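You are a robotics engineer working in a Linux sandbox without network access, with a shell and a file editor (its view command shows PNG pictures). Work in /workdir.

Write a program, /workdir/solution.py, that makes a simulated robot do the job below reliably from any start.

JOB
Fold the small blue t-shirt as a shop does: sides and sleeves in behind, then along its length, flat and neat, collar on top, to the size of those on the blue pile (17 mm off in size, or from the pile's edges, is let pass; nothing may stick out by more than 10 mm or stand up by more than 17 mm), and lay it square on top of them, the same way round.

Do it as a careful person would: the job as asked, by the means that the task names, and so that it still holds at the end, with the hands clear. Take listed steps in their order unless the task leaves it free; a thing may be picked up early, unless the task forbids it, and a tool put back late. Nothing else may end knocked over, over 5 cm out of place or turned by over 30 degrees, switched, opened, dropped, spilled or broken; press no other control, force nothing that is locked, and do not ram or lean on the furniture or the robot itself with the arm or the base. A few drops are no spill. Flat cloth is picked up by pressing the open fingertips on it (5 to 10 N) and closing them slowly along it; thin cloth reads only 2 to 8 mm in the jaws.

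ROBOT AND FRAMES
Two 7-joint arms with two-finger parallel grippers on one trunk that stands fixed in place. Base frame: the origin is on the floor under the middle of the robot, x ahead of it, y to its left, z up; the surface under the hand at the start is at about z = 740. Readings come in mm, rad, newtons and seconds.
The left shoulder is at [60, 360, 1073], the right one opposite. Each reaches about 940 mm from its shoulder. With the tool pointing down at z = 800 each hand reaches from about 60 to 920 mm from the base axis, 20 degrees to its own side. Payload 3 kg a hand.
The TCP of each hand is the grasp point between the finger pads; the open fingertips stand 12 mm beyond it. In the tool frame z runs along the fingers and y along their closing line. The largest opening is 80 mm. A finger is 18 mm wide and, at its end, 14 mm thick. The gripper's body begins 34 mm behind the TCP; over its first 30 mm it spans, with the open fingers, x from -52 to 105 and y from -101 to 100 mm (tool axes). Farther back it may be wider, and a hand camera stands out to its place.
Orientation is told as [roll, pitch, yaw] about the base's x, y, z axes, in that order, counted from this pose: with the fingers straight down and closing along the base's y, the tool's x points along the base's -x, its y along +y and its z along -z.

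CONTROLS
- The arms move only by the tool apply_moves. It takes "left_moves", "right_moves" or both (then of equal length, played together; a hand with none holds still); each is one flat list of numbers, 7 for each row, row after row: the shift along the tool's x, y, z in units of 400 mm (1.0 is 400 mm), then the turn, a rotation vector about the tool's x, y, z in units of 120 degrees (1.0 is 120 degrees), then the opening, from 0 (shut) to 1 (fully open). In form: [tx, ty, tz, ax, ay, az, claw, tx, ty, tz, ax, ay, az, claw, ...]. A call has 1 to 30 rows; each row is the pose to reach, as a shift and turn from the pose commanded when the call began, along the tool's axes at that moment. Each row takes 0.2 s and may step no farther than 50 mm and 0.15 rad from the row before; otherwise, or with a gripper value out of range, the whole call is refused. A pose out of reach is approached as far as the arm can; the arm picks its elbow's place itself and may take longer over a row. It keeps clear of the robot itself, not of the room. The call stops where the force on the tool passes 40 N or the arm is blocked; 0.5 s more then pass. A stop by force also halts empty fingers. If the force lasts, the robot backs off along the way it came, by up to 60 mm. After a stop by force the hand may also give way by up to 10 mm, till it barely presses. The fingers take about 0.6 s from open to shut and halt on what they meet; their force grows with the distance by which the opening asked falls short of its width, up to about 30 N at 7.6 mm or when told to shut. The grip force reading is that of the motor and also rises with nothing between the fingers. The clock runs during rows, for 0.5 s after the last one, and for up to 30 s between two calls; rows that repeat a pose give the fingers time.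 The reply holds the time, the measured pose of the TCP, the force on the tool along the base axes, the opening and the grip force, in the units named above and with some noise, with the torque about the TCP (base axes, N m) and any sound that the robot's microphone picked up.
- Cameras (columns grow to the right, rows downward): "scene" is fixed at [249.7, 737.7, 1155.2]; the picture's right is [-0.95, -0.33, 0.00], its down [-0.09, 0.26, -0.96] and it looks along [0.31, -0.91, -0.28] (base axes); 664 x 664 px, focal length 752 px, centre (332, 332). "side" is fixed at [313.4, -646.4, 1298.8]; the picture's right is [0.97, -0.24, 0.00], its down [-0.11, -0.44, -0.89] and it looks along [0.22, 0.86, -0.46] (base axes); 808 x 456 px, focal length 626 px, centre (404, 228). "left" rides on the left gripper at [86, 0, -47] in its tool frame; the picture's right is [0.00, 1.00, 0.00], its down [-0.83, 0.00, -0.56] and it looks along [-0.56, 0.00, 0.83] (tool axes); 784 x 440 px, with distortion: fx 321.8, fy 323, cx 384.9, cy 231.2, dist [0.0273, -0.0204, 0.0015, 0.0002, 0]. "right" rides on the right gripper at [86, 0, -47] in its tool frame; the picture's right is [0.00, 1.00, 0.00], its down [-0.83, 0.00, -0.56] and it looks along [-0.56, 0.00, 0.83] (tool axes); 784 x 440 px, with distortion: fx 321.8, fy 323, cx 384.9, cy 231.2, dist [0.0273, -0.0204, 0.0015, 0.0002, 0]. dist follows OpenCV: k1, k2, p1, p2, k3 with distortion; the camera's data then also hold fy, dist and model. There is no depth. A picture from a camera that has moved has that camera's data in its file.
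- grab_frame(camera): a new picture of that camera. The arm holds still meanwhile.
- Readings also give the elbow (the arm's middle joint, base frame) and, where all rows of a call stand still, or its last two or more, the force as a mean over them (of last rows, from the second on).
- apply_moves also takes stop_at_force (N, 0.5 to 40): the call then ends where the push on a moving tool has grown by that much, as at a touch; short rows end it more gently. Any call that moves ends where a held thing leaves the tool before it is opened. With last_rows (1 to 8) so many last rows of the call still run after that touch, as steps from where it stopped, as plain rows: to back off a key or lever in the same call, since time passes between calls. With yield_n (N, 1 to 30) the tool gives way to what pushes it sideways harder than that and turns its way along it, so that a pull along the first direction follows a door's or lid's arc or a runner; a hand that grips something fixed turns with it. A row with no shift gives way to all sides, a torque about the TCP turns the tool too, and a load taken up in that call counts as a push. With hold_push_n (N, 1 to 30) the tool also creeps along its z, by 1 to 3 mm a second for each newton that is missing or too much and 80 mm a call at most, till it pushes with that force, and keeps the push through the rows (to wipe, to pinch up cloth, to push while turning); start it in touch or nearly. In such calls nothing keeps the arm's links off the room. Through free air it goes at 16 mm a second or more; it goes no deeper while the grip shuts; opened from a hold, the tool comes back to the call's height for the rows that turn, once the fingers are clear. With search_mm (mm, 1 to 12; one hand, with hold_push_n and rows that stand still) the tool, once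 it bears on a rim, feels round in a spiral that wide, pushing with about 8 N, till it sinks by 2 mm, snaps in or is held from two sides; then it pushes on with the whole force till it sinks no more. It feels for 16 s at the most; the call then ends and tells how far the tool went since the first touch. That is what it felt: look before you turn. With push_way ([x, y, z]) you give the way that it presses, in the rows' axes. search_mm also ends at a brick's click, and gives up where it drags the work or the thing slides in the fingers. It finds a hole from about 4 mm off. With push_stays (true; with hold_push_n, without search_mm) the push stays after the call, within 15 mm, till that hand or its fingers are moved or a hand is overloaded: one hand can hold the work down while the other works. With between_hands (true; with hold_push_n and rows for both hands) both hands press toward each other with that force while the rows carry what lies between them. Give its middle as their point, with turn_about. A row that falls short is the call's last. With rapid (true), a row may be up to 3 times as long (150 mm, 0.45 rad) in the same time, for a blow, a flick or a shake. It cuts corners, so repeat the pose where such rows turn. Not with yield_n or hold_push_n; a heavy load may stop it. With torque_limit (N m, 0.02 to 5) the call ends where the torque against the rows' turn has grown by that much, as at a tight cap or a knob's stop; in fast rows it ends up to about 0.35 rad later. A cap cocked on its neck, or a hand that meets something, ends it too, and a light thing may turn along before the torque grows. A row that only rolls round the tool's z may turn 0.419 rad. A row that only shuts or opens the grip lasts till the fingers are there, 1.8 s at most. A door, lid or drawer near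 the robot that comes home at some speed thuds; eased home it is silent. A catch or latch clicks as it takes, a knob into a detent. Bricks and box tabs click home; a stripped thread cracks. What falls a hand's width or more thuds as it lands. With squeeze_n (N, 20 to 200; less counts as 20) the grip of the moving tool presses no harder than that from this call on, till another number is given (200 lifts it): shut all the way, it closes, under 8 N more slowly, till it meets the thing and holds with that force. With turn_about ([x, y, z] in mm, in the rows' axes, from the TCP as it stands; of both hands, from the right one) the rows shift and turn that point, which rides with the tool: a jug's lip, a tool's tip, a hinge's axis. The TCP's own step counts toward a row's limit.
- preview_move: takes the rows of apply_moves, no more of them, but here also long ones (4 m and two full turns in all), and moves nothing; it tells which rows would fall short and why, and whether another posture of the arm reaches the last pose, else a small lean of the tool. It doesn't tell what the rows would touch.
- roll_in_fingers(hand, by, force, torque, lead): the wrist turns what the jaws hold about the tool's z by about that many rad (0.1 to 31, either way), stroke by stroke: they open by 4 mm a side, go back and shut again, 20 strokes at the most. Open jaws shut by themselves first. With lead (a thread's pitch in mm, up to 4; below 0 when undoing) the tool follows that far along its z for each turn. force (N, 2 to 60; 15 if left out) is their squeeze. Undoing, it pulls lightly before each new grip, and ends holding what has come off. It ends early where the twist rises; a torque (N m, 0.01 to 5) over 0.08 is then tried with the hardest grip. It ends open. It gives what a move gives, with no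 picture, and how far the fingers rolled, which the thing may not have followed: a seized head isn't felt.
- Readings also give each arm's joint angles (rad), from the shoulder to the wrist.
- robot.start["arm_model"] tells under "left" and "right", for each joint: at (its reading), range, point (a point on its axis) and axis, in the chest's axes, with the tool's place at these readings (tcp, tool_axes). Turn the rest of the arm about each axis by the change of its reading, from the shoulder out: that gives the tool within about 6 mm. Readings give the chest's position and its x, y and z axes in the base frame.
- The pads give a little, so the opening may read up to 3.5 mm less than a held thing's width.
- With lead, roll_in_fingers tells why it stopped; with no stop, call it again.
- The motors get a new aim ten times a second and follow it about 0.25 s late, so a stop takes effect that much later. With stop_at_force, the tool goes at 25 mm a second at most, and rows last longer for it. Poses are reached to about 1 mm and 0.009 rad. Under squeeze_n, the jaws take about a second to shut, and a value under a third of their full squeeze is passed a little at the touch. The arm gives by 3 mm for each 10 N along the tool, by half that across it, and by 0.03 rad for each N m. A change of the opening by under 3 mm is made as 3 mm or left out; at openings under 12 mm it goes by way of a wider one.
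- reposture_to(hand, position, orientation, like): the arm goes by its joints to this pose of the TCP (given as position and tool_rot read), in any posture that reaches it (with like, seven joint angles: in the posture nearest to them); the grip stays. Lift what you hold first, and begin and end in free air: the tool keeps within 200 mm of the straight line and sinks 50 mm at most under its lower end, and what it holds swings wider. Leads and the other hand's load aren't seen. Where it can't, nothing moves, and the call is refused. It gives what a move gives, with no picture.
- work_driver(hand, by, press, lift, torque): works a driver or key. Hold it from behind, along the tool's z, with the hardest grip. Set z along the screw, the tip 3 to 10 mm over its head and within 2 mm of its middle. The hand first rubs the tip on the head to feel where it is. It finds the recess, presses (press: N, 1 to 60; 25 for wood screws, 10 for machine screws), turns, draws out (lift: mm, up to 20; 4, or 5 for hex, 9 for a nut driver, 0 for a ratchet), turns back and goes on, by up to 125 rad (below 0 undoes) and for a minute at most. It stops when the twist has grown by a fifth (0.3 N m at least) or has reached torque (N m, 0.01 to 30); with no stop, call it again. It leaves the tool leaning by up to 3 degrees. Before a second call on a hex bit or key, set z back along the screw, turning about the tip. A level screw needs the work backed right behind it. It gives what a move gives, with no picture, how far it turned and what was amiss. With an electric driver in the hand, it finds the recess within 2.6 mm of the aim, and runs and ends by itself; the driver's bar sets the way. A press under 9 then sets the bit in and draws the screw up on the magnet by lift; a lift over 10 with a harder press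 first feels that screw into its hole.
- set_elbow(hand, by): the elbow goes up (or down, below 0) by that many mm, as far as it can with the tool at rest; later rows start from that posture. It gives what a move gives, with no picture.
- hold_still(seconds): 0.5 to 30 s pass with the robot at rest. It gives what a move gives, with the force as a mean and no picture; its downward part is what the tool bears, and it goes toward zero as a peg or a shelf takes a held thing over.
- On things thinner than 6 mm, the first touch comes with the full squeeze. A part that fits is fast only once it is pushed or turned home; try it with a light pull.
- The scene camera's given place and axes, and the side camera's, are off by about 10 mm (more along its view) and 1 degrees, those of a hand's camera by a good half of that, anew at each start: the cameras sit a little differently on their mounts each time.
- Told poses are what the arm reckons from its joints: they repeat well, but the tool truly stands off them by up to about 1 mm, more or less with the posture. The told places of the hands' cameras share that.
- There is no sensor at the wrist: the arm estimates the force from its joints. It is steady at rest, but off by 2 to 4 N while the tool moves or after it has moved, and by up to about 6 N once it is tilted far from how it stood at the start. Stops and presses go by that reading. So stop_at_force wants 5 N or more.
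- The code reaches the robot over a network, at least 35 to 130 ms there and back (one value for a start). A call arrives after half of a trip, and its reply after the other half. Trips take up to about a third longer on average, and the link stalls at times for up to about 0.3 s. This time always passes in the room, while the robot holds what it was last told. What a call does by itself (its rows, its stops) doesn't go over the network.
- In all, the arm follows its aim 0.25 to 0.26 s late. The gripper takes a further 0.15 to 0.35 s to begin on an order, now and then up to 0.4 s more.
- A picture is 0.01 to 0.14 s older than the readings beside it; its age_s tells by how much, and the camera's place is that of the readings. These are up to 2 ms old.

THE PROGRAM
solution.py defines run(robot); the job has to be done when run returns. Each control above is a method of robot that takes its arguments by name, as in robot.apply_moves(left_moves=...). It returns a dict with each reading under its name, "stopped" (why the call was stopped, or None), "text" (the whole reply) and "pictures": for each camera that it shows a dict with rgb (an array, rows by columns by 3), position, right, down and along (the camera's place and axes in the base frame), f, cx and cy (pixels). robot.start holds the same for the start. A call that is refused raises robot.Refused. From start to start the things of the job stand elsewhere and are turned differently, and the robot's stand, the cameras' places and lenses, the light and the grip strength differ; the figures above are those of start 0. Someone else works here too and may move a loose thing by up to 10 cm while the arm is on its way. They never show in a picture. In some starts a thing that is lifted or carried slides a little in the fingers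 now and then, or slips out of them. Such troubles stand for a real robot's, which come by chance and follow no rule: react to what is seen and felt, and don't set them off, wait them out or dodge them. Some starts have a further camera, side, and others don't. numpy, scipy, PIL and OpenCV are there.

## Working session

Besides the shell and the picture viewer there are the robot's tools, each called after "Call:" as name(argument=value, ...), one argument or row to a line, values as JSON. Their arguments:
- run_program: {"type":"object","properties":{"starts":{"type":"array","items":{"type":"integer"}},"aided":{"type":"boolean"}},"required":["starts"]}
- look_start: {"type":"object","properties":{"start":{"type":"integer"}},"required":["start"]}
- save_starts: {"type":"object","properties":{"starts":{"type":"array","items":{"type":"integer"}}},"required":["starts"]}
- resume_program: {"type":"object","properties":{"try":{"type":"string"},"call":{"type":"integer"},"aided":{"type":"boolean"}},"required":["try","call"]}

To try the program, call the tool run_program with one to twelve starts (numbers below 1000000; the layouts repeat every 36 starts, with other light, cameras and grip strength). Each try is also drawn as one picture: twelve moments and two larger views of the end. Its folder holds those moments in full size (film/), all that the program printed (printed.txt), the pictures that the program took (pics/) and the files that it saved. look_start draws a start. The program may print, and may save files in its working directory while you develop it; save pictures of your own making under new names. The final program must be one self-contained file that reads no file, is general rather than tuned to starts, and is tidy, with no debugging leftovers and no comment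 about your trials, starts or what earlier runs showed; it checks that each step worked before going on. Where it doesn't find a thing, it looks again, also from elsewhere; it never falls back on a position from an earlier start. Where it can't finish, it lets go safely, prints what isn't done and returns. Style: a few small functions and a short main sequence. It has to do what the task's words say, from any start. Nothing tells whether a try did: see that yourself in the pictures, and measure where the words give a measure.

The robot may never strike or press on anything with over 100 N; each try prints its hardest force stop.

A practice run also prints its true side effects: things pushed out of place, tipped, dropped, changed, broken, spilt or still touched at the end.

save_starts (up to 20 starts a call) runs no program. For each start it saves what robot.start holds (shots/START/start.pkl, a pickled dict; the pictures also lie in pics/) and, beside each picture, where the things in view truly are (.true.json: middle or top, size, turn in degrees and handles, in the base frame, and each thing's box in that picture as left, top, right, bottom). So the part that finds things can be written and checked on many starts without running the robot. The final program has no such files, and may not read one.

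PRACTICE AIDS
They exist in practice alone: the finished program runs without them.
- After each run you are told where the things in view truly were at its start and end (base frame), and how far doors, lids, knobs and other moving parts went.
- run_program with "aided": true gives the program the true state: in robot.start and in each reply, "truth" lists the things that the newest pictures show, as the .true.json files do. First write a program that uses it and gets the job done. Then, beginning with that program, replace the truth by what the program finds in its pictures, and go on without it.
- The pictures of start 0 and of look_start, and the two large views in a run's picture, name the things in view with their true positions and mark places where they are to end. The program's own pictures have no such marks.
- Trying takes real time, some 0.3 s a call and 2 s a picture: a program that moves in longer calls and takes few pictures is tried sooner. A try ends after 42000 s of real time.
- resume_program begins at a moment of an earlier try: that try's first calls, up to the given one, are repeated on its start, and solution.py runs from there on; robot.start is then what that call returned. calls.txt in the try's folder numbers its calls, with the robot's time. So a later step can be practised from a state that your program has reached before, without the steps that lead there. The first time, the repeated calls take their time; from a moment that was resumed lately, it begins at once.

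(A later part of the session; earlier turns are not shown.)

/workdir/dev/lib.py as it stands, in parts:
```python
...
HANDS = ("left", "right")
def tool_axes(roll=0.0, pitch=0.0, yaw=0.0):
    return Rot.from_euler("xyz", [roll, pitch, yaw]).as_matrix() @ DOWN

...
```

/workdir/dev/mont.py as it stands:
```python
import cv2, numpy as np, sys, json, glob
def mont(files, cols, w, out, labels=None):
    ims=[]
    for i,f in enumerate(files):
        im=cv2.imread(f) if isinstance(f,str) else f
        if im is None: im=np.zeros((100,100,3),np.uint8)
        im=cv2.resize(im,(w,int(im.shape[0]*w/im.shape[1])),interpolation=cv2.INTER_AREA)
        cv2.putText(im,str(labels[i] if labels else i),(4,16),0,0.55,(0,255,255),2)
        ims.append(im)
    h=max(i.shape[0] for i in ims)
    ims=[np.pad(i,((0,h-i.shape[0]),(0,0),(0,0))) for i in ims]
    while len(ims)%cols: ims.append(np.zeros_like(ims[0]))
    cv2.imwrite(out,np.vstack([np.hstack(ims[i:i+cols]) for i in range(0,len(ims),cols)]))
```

```bash
cd /workdir; ls runs/002_start0 runs/002_start0/pics runs/002_start0/film; head -c 2500 runs/002_start0/printed.txt; cat runs/002_start0/calls.txt
```

```text
runs/002_start0:
calls.txt
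film
film.png
pics
printed.txt
solution.py

runs/002_start0/film:
00_0s.png
01_7s.png
02_18s.png
03_18s.png
04_18s.png
05_20s.png
06_22s.png
07_25s.png
08_31s.png
09_31s.png
10_31s.png
11_31s.png

runs/002_start0/pics:
000_left.json
000_left.png
000_right.json
000_right.png
000_scene.json
000_scene.png
000_side.json
000_side.png
002_left.json
002_left.png
003_right.json
003_right.png
005_right.json
005_right.png
009_left.json
009_left.png
010_right.json
010_right.png
014_left.json
014_left.png
015_right.json
015_right.png
016_scene.json
016_scene.png
018_left.json
018_left.png
019_right.json
019_right.png
020_scene.json
020_scene.png
022_left.json
022_left.png
023_right.json
023_right.png
024_scene.json
024_scene.png
025_side.json
025_side.png
027_left.json
027_left.png
028_right.json
028_right.png
029_scene.json
029_scene.png
030_side.json
030_side.png
035_left.json
035_left.png
036_right.json
036_right.png
037_scene.json
037_scene.png
038_side.json
038_side.png
[{'name': 'small blue t-shirt', 'centre': [561.0, 7.0, 742.0], 'corners': [[288.0, 90.0, 742.0], [395.0, -225.0, 742.0], [751.0, -195.0, 743.0], [588.0, 283.0, 743.0]], 'top_z': 748.0, 'own_corners': [[288.0, 90.0, 742.0], [395.0, -225.0, 742.0], [751.0, -195.0, 743.0], [588.0, 283.0, 743.0]], 'lies_open': 1.0, 'neck': [753.0, 72.0, 742.0]}, {'name': 'price card', 'centre': [682.0, -420.0, 769.0], 'size': [91.0, 59.0, 1.0], 'yaw': -90.0, 'tilt': 65, 'foot_top_z': [742.0, 796.0]}, {'name': 'card holder', 'centre': [684.0, -420.0, 760.0], 'size': [32.0, 40.0, 41.0], 'yaw': -90.0, 'tilt': 0, 'foot_top_z': [740.0, 781.0]}, {'name': 'folded blue t-shirt', 'centre': [422.0, -412.0, 771.0], 'size': [189.0, 229.0, 21.0], 'yaw': -66.0, 'tilt': 0, 'foot_top_z': [761.0, 782.0]}, {'name': 'folded blue t-shirt', 'centre': [430.0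, -406.0, 750.0], 'size': [189.0, 229.0, 21.0], 'yaw': -69.0, 'tilt': 0, 'foot_top_z': [738.0, 762.0]}]
 t=2.0 l p=[ 479.7  130.7 1080.2] r=[ 0. 34.  0.] f=[0.6 4.4 0.3] w=80.0 r p=[ 399.6 -410.1 1000. ] r=[ 0. 34.  0.] f=[ 0.4  0.3 -1. ] w=80.0 None
0.9309883117675781 dict_keys(['stopped', 'text', 't', 'left_position', 'left_tool_rot', 'left_wrist_force', 'left_wrist_torque', 'left_gripper_width', 'left_gripper_force', 'left_joint angles', 'left_elbow', 'right_position', 'right_tool_rot', 'right_wrist_force', 'right_wrist_torque', 'right_gripper_width', 'right_gripper_force', 'right_joint angles', 'right_elbow', "left joints allow a turn about the tool's z of", "right joints allow a turn about the tool's z of", 'chest position', 'chest axes', 'truth', 'pictures']) dict_keys([])
t: 2.0
left_position: [479.7, 130.7, 1080.2]
left_tool_rot: [0.002, 0.59, 0.003]
left_wrist_force: [0.6, 4.4, 0.3]
left_wrist_torque: [-0.4, 0.12, 0.19]
left_gripper_width: 80.0
left_gripper_force: 0.0
left_joint angles: [0.234, 0.127, 0.176, 1.857, 0.206, 1.703, 0.387]
left_elbow: [174.1, 318.0, 1376.1]
right_position: [399.6, -410.1, 1000.0]
right_tool_rot: [0.002, 0.594, 0.002]
right_wrist_force: [0.4, 0.3, -1.0]
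right_wrist_torque: [-0.16, 0.44, -0.01]
right_gripper_width: 80.0
right_gripper_force: 0.0
right_joint angles: [-0.045, -0.15, -0.066, 2.398, -0.068, 1.484, -0.08]
right_elbow: [94.0, -366.9, 1398.1]
left joints allow a turn about the tool's z of: [4.014, -1.571]
right joints allow a turn about the tool's z of: [2.094, -3.491]
chest position: [0.4, 0.2, 1073.1]
chest axes: [[1.0, -0.0002, -0.0003], [0.0002, 1.0, -0.0003], [0.0003, 0.0003, 1.0]]
1.988108634941 2.0 s apply_moves
2 2.0 s grab_frame
3 2.1 s grab_frame
4 3.8 s apply_moves
5 3.8 s grab_frame
6 6.9 s apply_moves
7 7.8 s apply_moves
8 7.8 s grab_frame
9 7.9 s grab_frame
10 9.8 s apply_moves
11 18.2 s apply_moves
12 18.2 s grab_frame
13 18.3 s grab_frame
14 18.3 s grab_frame
15 19.7 s apply_moves
16 19.7 s grab_frame
17 19.8 s grab_frame
18 19.8 s grab_frame
19 21.6 s apply_moves
20 21.6 s grab_frame
21 21.7 s grab_frame
22 21.7 s grab_frame
23 21.8 s grab_frame
24 24.9 s apply_moves
25 25.0 s grab_frame
26 25.0 s grab_frame
27 25.1 s grab_frame
28 25.2 s grab_frame
29 27.0 s apply_moves
30 28.3 s apply_moves
31 31.1 s apply_moves
32 31.1 s grab_frame
33 31.2 s grab_frame
34 31.2 s grab_frame
35 31.3 s grab_frame
```

View /workdir/runs/002_start0/film.png

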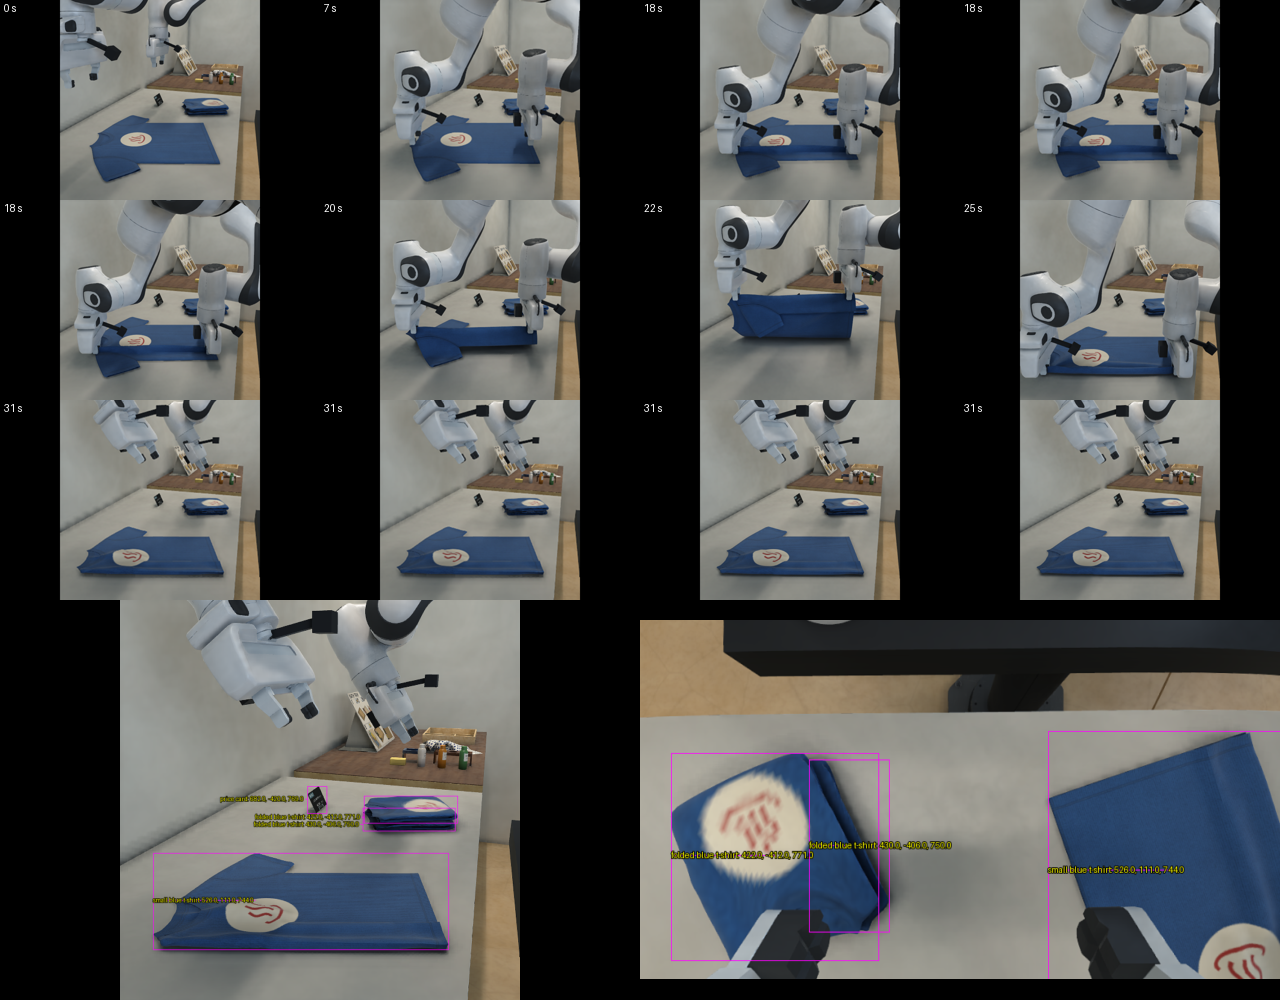

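```bash
cd /workdir/dev; python3 -c "
from mont import *
P='../runs/002_start0/pics/'
n=['002_left','003_right','005_right','009_left','010_right','014_left','015_right','018_left','019_right','022_left','023_right','027_left','028_right','035_left','036_right']
mont([P+x+'.png' for x in n],3,640,'m.png',n)
n=['016_scene','020_scene','024_scene','029_scene','037_scene','025_side']
mont([P+x+'.png' for x in n],3,640,'m2.png',n)
"
```

```text
(no output)
```

View /workdir/dev/m.png

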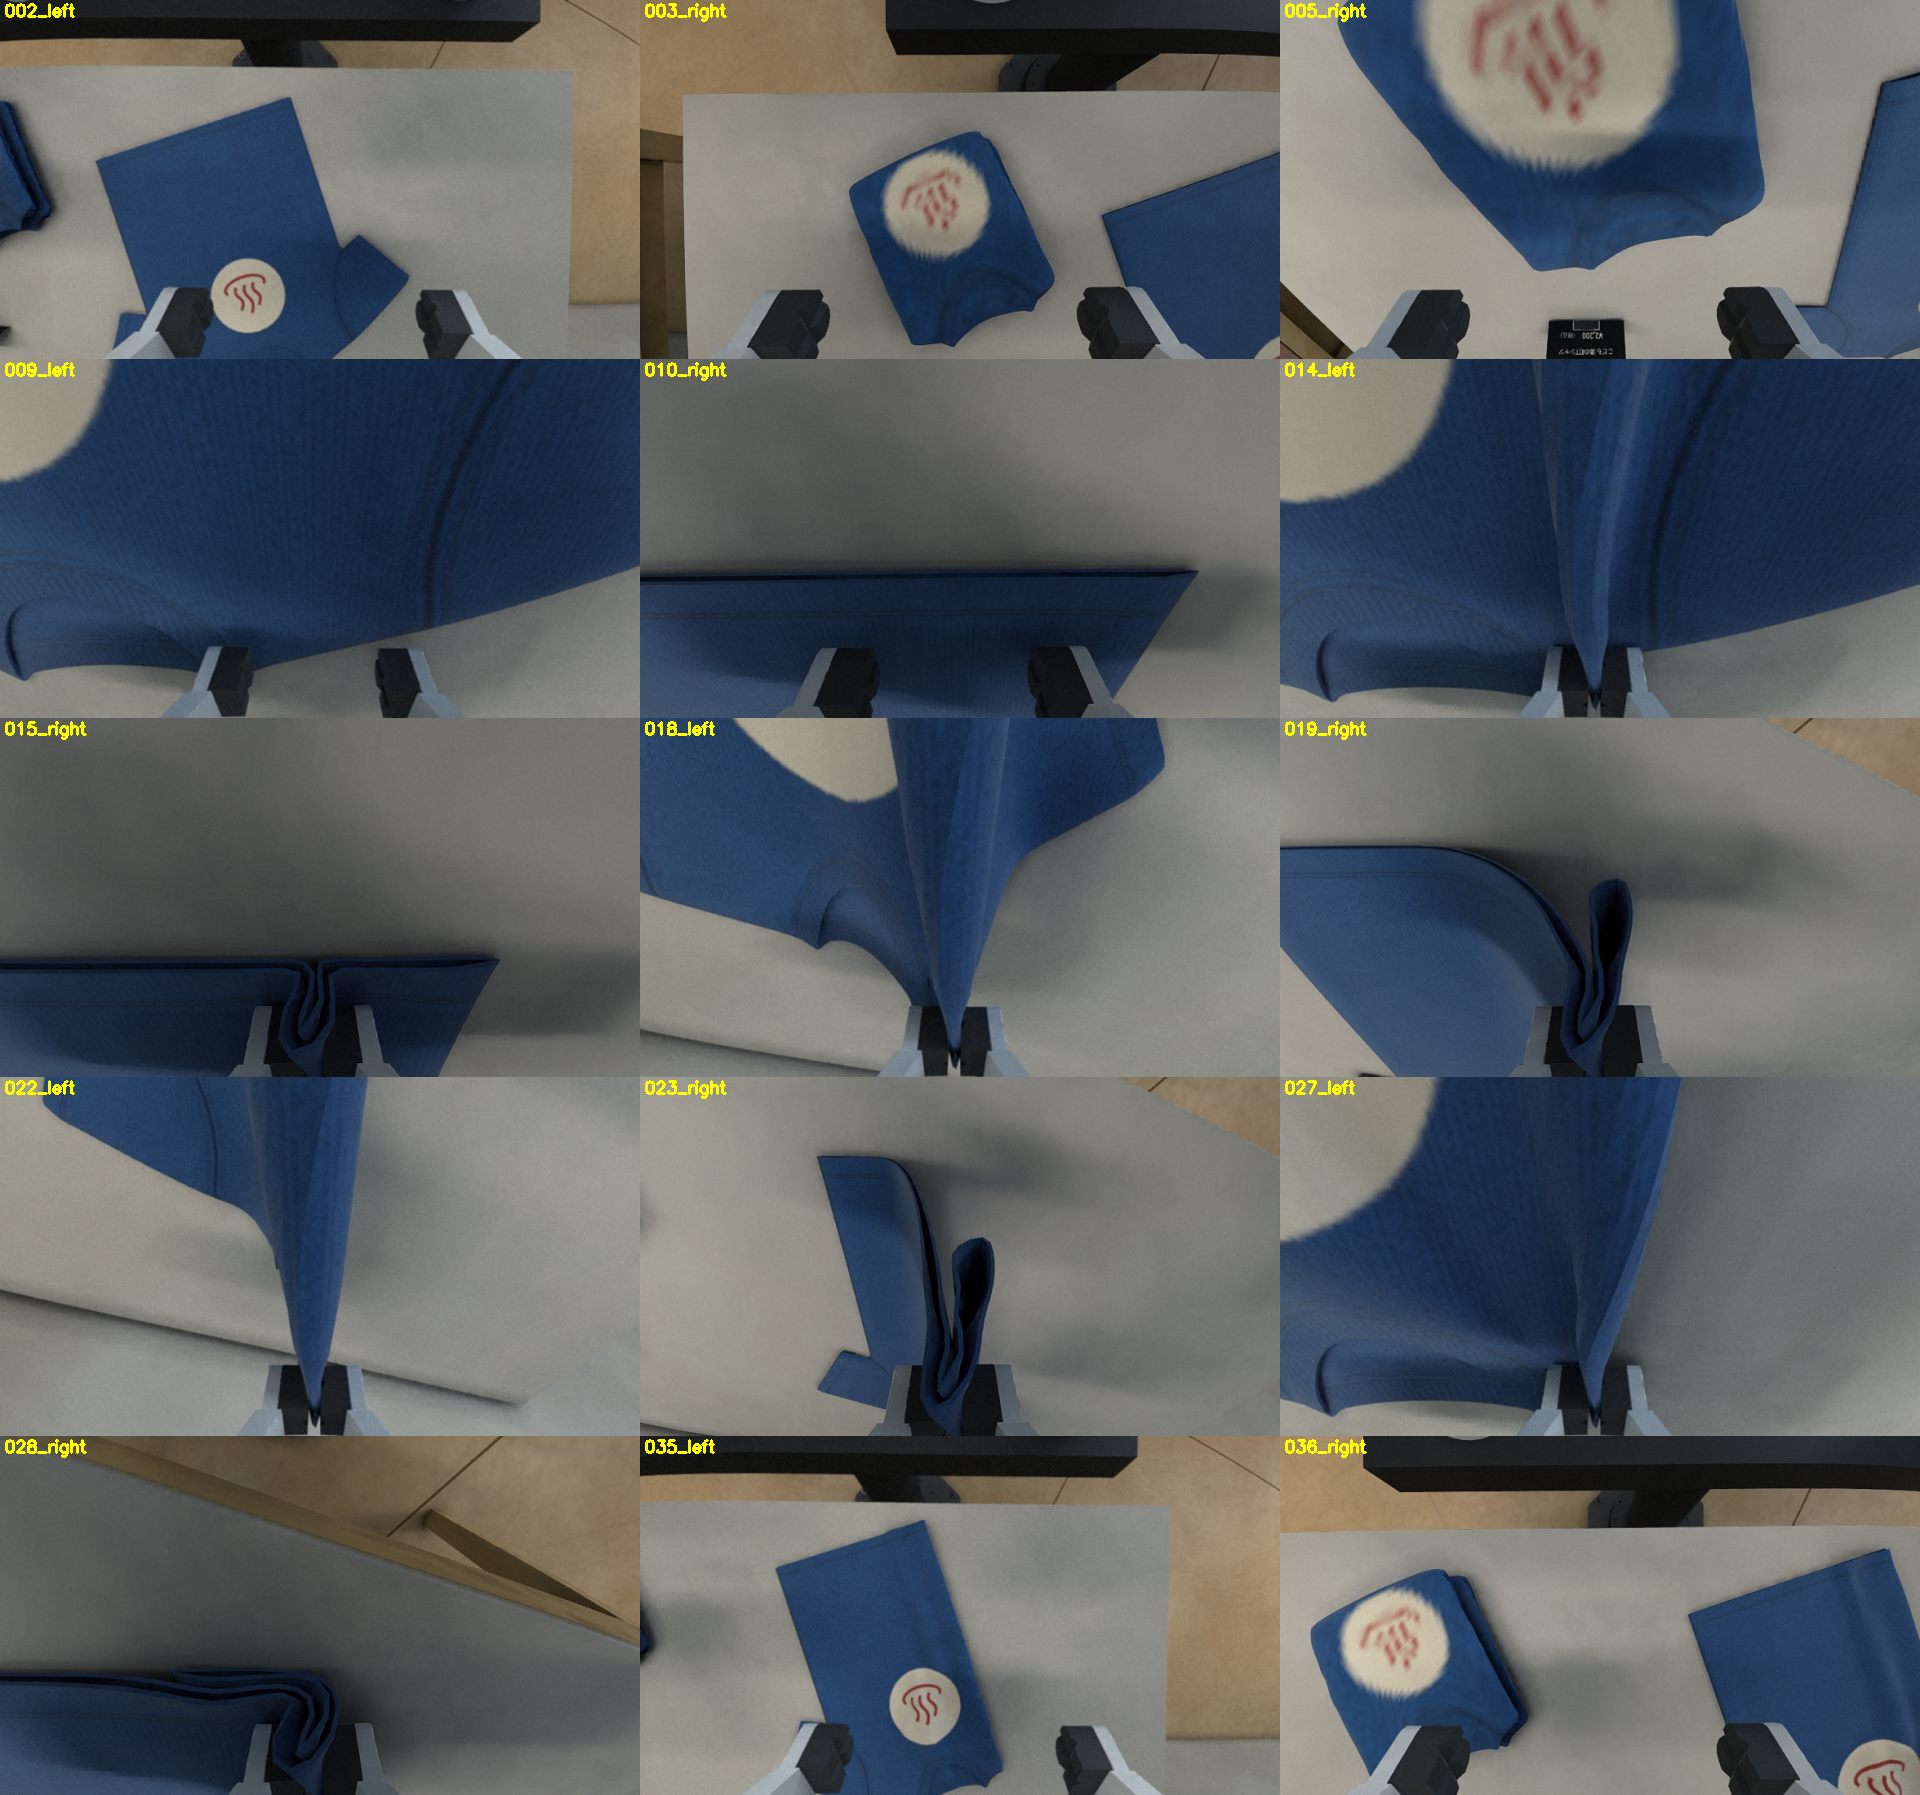

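View /workdir/dev/m2.png

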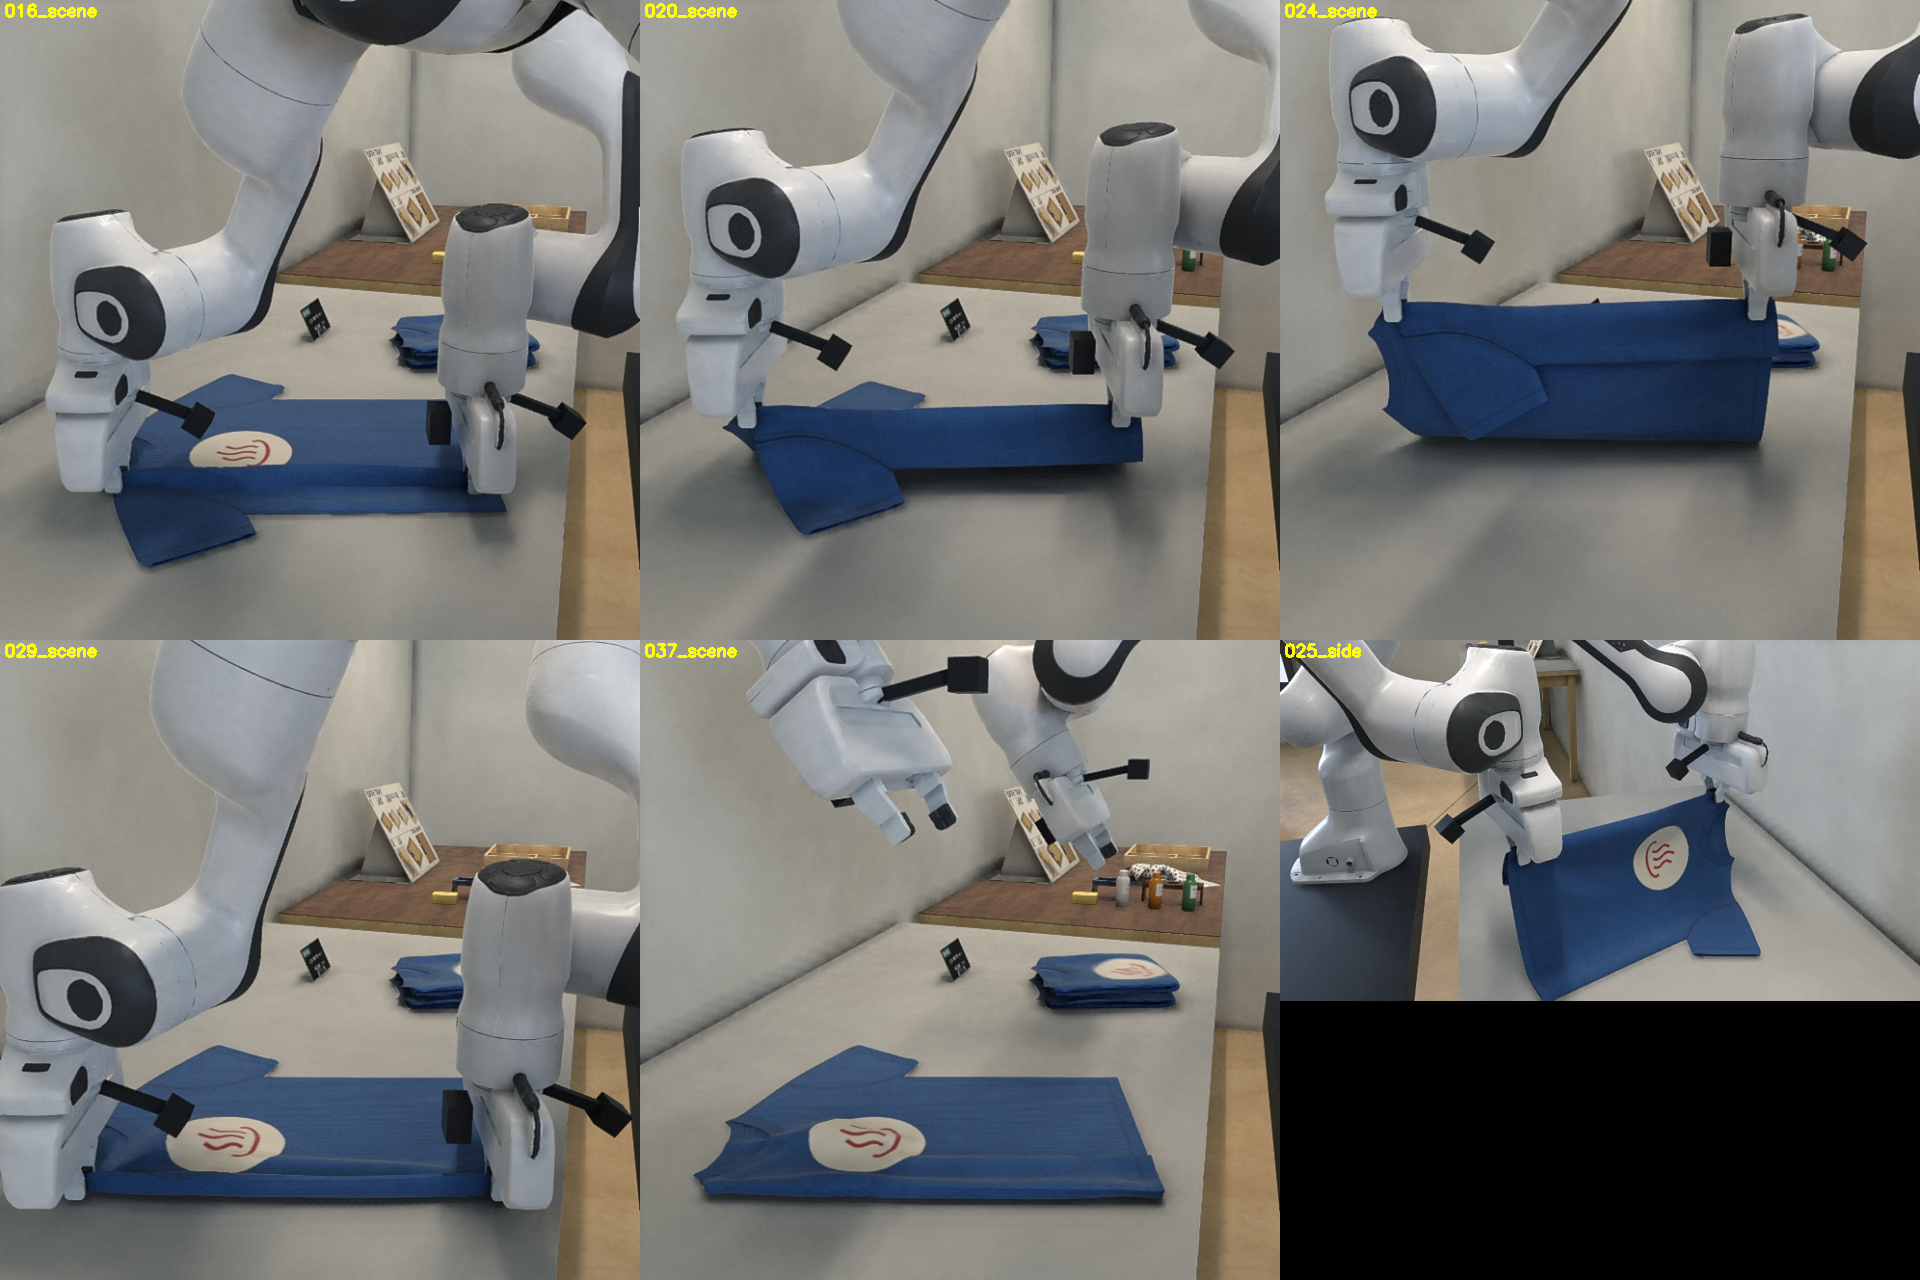

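```bash
cd /workdir/dev; cat > vis0.py <<'E'
import cv2, numpy as np, json
def load(p):
    d=json.load(open(p+'.json')); d={k:(np.array(v) if isinstance(v,list) else v) for k,v in d.items()}
    d['rgb']=cv2.imread(p+'.png')[:,:,::-1].copy(); return d
def project(pic,P):
    A=np.array([pic['right'],pic['down'],pic['along']]); q=(P-pic['position'])@A.T
    x,y=q[...,0]/q[...,2],q[...,1]/q[...,2]
    k1,k2,p1,p2,k3=pic.get('dist',[0]*5); r=np.minimum(x*x+y*y,3)
    g=1+k1*r+k2*r*r+k3*r**3
    u=x*g+2*p1*x*y+p2*(r+2*x*x); v=y*g+p1*(r+2*y*y)+2*p2*x*y
    return np.stack([u*pic['f']+pic['cx'],v*pic.get('fy',pic['f'])+pic['cy']],-1)
def ortho(pic,c,ang,z,ur,vr,res=0.5,grid=50):
    u=np.arange(ur[1],ur[0],-res); v=np.arange(vr[1],vr[0],-res)
    U,V=np.meshgrid(u,v,indexing='ij'); a=np.radians(ang)
    P=np.stack([c[0]+U*np.cos(a)-V*np.sin(a),c[1]+U*np.sin(a)+V*np.cos(a),np.full_like(U,z)],-1)
    m=project(pic,P).astype(np.float32)
    im=cv2.remap(pic['rgb'][:,:,::-1],m[...,0],m[...,1],cv2.INTER_CUBIC)
    im=np.clip(im*1.5,0,255).astype(np.uint8)
    if grid:
      for g in range(-1000,1000,grid):
        r=int((ur[1]-g)/res); cc=int((vr[1]-g)/res)
        if 0<=r<im.shape[0]: im[r,::3]=(0,255,255); cv2.putText(im,str(g),(0,r),0,0.4,(0,0,255))
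        if 0<=cc<im.shape[1]: im[::3,cc]=(0,255,255); cv2.putText(im,str(g),(cc,10),0,0.4,(0,0,255))
    return im
E
python3 -c "
from vis0 import *
P='../runs/002_start0/pics/'
a=ortho(load(P+'000_right'),[341.5,-67.5],18.7,743,(-20,480),(-280,280),0.7)
b=ortho(load(P+'003_right'),[422,-412],24,778,(-150,150),(-130,130),0.42,25)
c=ortho(load(P+'035_left'),[341.5,-67.5],18.7,743,(-20,480),(-130,280),0.7)
h=min(a.shape[0],b.shape[0])
cv2.imwrite('m.png',np.hstack([a[:h],b[:h],c[:h]]))
"
```

```text
(no output)
```

View /workdir/dev/m.png

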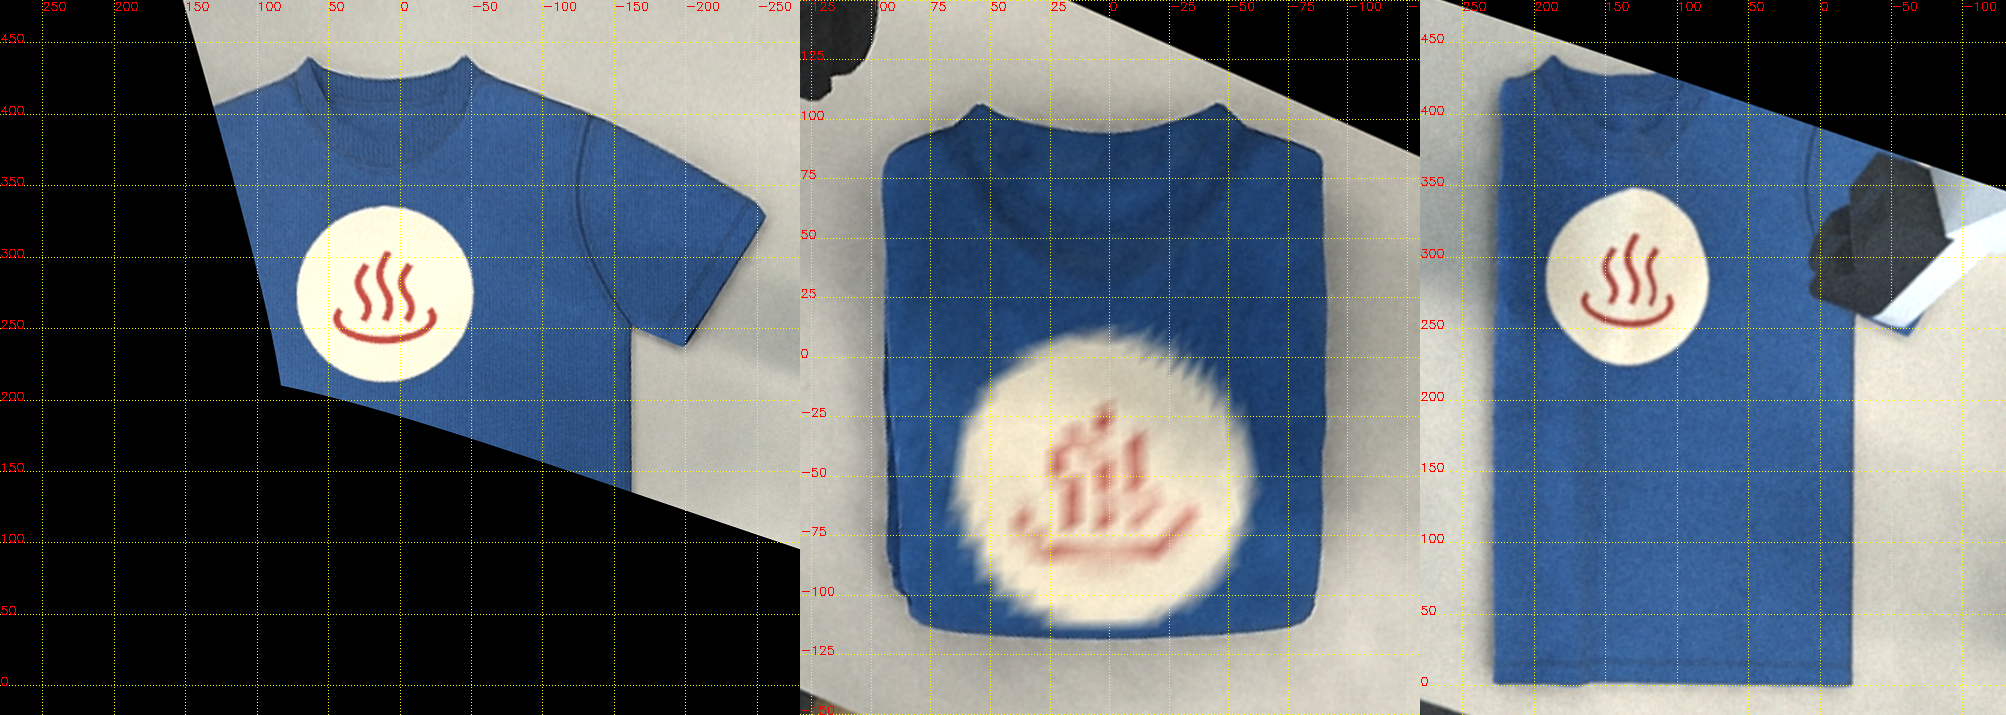

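```bash
cd /workdir/dev; python3 -c "
import pickle, numpy as np
from lib import *
np.set_printoptions(precision=2,suppress=True,linewidth=200)
for i in range(20):
    d=pickle.load(open(f'../shots/{i}/start.pkl','rb'))
    s=''
    for h in HANDS:
        p=d['pictures'][h]; R=tool_axes(*d[h+'_tool_rot'])
        s+=f\" {h[0]} {np.round(d[h+'_position'])} {d[h+'_tool_rot']} m={R.T@(p['position']-d[h+'_position'])} al={R.T@p['along']} r={R.T@p['right']} f={p['f']} {p['rgb'].shape[:2]} {p.get('model')}\n  \"
    print(i,s, d['chest position'], list(d['pictures']), d['pictures']['left'].get('dist'))
from mont import *
mont([f'../shots/{i}/pics/000_right.png' for i in range(20)],5,380,'m.png')
"
```

```text
0  l [ 625.  279. 1028.] [0.0, -0.001, 0.0] m=[ 85.25  -0.9  -49.19] al=[-0.56  0.    0.83] r=[0. 1. 0.] f=321.8 (440, 784) radial
   r [ 615. -239. 1003.] [0.0, 0.0, 0.0] m=[ 85.9   1.3 -46.8] al=[-0.56 -0.    0.83] r=[0. 1. 0.] f=321.8 (440, 784) radial
   [0.2, -0.1, 1073.1] ['scene', 'right', 'left', 'side'] [ 0.03 -0.02  0.    0.    0.  ]
1  l [530. 360. 973.] [0.0, 0.0, 0.002] m=[ 86.2   -0.43 -48.5 ] al=[-0.56  0.    0.83] r=[ 0.  1. -0.] f=321.8 (440, 784) radial
   r [ 629. -160. 1064.] [0.0, 0.0, 0.0] m=[ 85.7   1.  -46.9] al=[-0.56  0.    0.83] r=[ 0.  1. -0.] f=321.8 (440, 784) radial
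   [0.1, 0.0, 1073.0] ['scene', 'right', 'left', 'side'] [ 0.03 -0.02  0.    0.    0.  ]
2  l [ 567.  248. 1004.] [0.0, 0.0, 0.0] m=[ 85.9  -0.7 -48.8] al=[-0.56  0.    0.83] r=[ 0.  1. -0.] f=321.8 (440, 784) radial
   r [ 550. -195. 1025.] [0.0, 0.0, 0.0] m=[ 85.6   1.4 -46.7] al=[-0.56  0.    0.83] r=[ 0.  1. -0.] f=321.8 (440, 784) radial
   [0.1, -0.1, 1072.9] ['scene', 'right', 'left', 'side'] [ 0.03 -0.02  0.    0.    0.  ]
3  l [ 621.  322. 1077.] [0.0, 0.002, 0.002] m=[ 86.1    1.07 -48.83] al=[-0.56 -0.    0.83] r=[-0.  1.  0.] f=321.8 (440, 784) radial
   r [ 540. -173. 1078.] [0.0, 0.0, 0.002] m=[ 84.7   -1.13 -46.5 ] al=[-0.56 -0.    0.83] r=[-0.  1. -0.] f=321.8 (440, 784) radial
   [-0.0, -0.1, 1072.9] ['scene', 'right', 'left', 'side'] [ 0.03 -0.02  0.    0.    0.  ]
4  l [ 505.  272. 1028.] [0.0, 0.002, 0.002] m=[ 85.7    1.17 -48.73] al=[-0.56 -0.    0.83] r=[-0.  1. -0.] f=321.8 (440, 784) radial
   r [ 612. -308. 1039.] [0.0, 0.0, 0.0] m=[ 86.   -1.2 -46.8] al=[-0.56 -0.    0.83] r=[-0.  1.  0.] f=321.8 (440, 784) radial
   [-0.1, -0.0, 1073.1] ['scene', 'right', 'left', 'side'] [ 0.03 -0.02  0.    0.    0.  ]
5  l [ 543.  254. 1015.] [0.0, 0.0, 0.0] m=[ 86.5   0.  -48.6] al=[-0.56  0.    0.83] r=[0. 1. 0.] f=321.8 (440, 784) radial
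   r [ 577. -312. 1026.] [0.0, 0.0, 0.002] m=[ 85.1   -0.53 -46.5 ] al=[-0.56  0.    0.83] r=[ 0.  1. -0.] f=321.8 (440, 784) radial
   [0.1, -0.0, 1073.2] ['scene', 'right', 'left', 'side'] [ 0.03 -0.02  0.    0.    0.  ]
6  l [ 534.  276. 1015.] [0.0, 0.0, 0.002] m=[ 85.4    0.27 -48.7 ] al=[-0.56 -0.    0.83] r=[-0.  1.  0.] f=321.8 (440, 784) radial
   r [ 654. -234. 1082.] [0.0, 0.0, 0.002] m=[ 86.3   -0.43 -47.  ] al=[-0.56 -0.    0.83] r=[-0.  1.  0.] f=321.8 (440, 784) radial
   [0.1, -0.0, 1073.0] ['scene', 'right', 'left', 'side'] [ 0.03 -0.02  0.    0.    0.  ]
7  l [ 602.  195. 1010.] [0.0, 0.0, 0.002] m=[ 85.8   -0.53 -48.5 ] al=[-0.56 -0.    0.83] r=[-0.  1.  0.] f=321.8 (440, 784) radial
   r [ 615. -307. 1041.] [0.0, 0.0, 0.0] m=[ 86.1   1.1 -47. ] al=[-0.56  0.    0.83] r=[0. 1. 0.] f=321.8 (440, 784) radial
   [-0.0, 0.0, 1073.0] ['scene', 'right', 'left', 'side'] [ 0.03 -0.02  0.    0.    0.  ]
8  l [ 501.  183. 1014.] [0.0, 0.0, 0.0] m=[ 86.6   0.2 -48. ] al=[-0.56  0.    0.83] r=[-0.  1. -0.] f=321.8 (440, 784) radial
   r [ 615. -311. 1077.] [0.0, 0.0, 0.002] m=[ 84.8   -0.23 -47.1 ] al=[-0.56 -0.    0.83] r=[-0.  1. -0.] f=321.8 (440, 784) radial
   [0.1, -0.0, 1072.9] ['scene', 'right', 'left', 'side'] [ 0.03 -0.02  0.    0.    0.  ]
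9  l [ 624.  183. 1072.] [0.0, 0.0, 0.002] m=[ 85.1    0.47 -48.4 ] al=[-0.56 -0.    0.83] r=[-0.  1. -0.] f=321.8 (440, 784) radial
   r [ 537. -252.  998.] [0.0, -0.002, 0.0] m=[ 86.41  -0.8  -47.07] al=[-0.56  0.    0.83] r=[-0.  1. -0.] f=321.8 (440, 784) radial
   [0.1, -0.0, 1073.1] ['scene', 'right', 'left', 'side'] [ 0.03 -0.02  0.    0.    0.  ]
10  l [ 635.  246. 1072.] [0.0, 0.0, 0.002] m=[ 89.8   -0.42 -45.7 ] al=[-0.56 -0.    0.83] r=[-0.  1. -0.] f=321.8 (440, 784) radial
   r [ 583. -254. 1008.] [0.0, 0.0, 0.002] m=[ 86.5    0.57 -47.2 ] al=[-0.56 -0.    0.83] r=[-0.  1.  0.] f=321.8 (440, 784) radial
   [-0.2, 0.1, 1073.2] ['scene', 'right', 'left', 'side'] [ 0.03 -0.02  0.    0.    0.  ]
11  l [ 530.  301. 1014.] [0.0, 0.0, -0.002] m=[ 86.1   -0.77 -48.7 ] al=[-0.56 -0.    0.83] r=[-0.  1. -0.] f=321.8 (440, 784) radial
   r [ 408.  -44. 1071.] [-0.001, 0.0, 0.0] m=[ 85.1    1.15 -46.8 ] al=[-0.56 -0.    0.83] r=[-0.  1. -0.] f=321.8 (440, 784) radial
   [0.1, -0.0, 1073.0] ['scene', 'right', 'left', 'side'] [ 0.03 -0.02  0.    0.    0.  ]
12  l [416. 344. 995.] [-0.003, -0.002, 0.002] m=[ 86.3   -0.57 -48.87] al=[-0.56 -0.    0.83] r=[-0.  1.  0.] f=321.8 (440, 784) radial
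   r [ 604. -144. 1025.] [0.001, 0.001, -0.004] m=[ 85.25   1.31 -46.91] al=[-0.56  0.    0.83] r=[0. 1. 0.] f=321.8 (440, 784) radial
   [0.1, 0.0, 1072.9] ['scene', 'right', 'left', 'side'] [ 0.03 -0.02  0.    0.    0.  ]
13  l [506. 234. 980.] [0.001, 0.0, -0.002] m=[ 85.2   -1.22 -48.8 ] al=[-0.56  0.    0.83] r=[ 0.  1. -0.] f=321.8 (440, 784) radial
   r [ 616. -213. 1010.] [0.0, -0.002, -0.001] m=[ 86.21   1.41 -46.57] al=[-0.56  0.    0.83] r=[0. 1. 0.] f=321.8 (440, 784) radial
   [0.0, -0.0, 1073.0] ['scene', 'right', 'left', 'side'] [ 0.03 -0.02  0.    0.    0.  ]
14  l [ 575.  196. 1020.] [0.0, 0.0, 0.0] m=[ 86.4   0.8 -48.4] al=[-0.56 -0.    0.83] r=[0. 1. 0.] f=321.8 (440, 784) radial
   r [ 586. -334. 1016.] [0.0, 0.0, 0.0] m=[ 85.3  -1.2 -47. ] al=[-0.56 -0.    0.83] r=[0. 1. 0.] f=321.8 (440, 784) radial
   [0.1, -0.0, 1072.9] ['scene', 'right', 'left', 'side'] [ 0.03 -0.02  0.    0.    0.  ]
15  l [ 506.  177. 1030.] [0.0, 0.0, -0.002] m=[ 86.5    0.33 -48.5 ] al=[-0.56  0.    0.83] r=[ 0.  1. -0.] f=321.8 (440, 784) radial
   r [ 565. -298. 1040.] [0.0, 0.0, 0.0] m=[ 84.9  -0.6 -46.7] al=[-0.56 -0.    0.83] r=[-0.  1. -0.] f=321.8 (440, 784) radial
   [-0.0, -0.2, 1072.9] ['scene', 'right', 'left', 'side'] [ 0.03 -0.02  0.    0.    0.  ]
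16  l [597. 244. 997.] [0.0, 0.0, 0.0] m=[ 86.3  -0.5 -48.7] al=[-0.56  0.    0.83] r=[0. 1. 0.] f=321.8 (440, 784) radial
   r [ 518. -274.  988.] [0.0, 0.0, 0.002] m=[ 85.     1.47 -47.  ] al=[-0.56 -0.    0.83] r=[0. 1. 0.] f=321.8 (440, 784) radial
   [-0.1, 0.0, 1073.0] ['scene', 'right', 'left', 'side'] [ 0.03 -0.02  0.    0.    0.  ]
17  l [ 494.  210. 1048.] [0.002, 0.002, 0.0] m=[ 86.4    0.2  -48.23] al=[-0.56  0.    0.83] r=[ 0.  1. -0.] f=321.8 (440, 784) radial
   r [ 619. -192. 1047.] [0.0, 0.0, 0.002] m=[ 85.    -0.63 -46.8 ] al=[-0.56  0.    0.83] r=[ 0.  1. -0.] f=321.8 (440, 784) radial
   [-0.0, 0.0, 1073.0] ['scene', 'right', 'left', 'side'] [ 0.03 -0.02  0.    0.    0.  ]
18  l [ 496.  312. 1027.] [0.0, 0.0, 0.002] m=[ 86.2   -0.33 -48.5 ] al=[-0.56 -0.    0.83] r=[-0.  1.  0.] f=321.8 (440, 784) radial
   r [ 609. -189. 1019.] [0.0, 0.0, 0.0] m=[ 84.9   0.1 -47.1] al=[-0.56 -0.    0.83] r=[-0.  1.  0.] f=321.8 (440, 784) radial
   [0.0, -0.2, 1073.1] ['scene', 'right', 'left', 'side'] [ 0.03 -0.02  0.    0.    0.  ]
19  l [ 516.  198. 1014.] [0.0, 0.0, -0.002] m=[ 84.9   -0.57 -49.3 ] al=[-0.56 -0.    0.83] r=[0. 1. 0.] f=321.8 (440, 784) radial
   r [ 560. -285.  977.] [0.0, 0.0, 0.0] m=[ 86.6   0.8 -46.8] al=[-0.56 -0.    0.83] r=[0. 1. 0.] f=321.8 (440, 784) radial
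   [-0.0, 0.1, 1073.2] ['scene', 'right', 'left', 'side'] [ 0.03 -0.02  0.    0.    0.  ]
```

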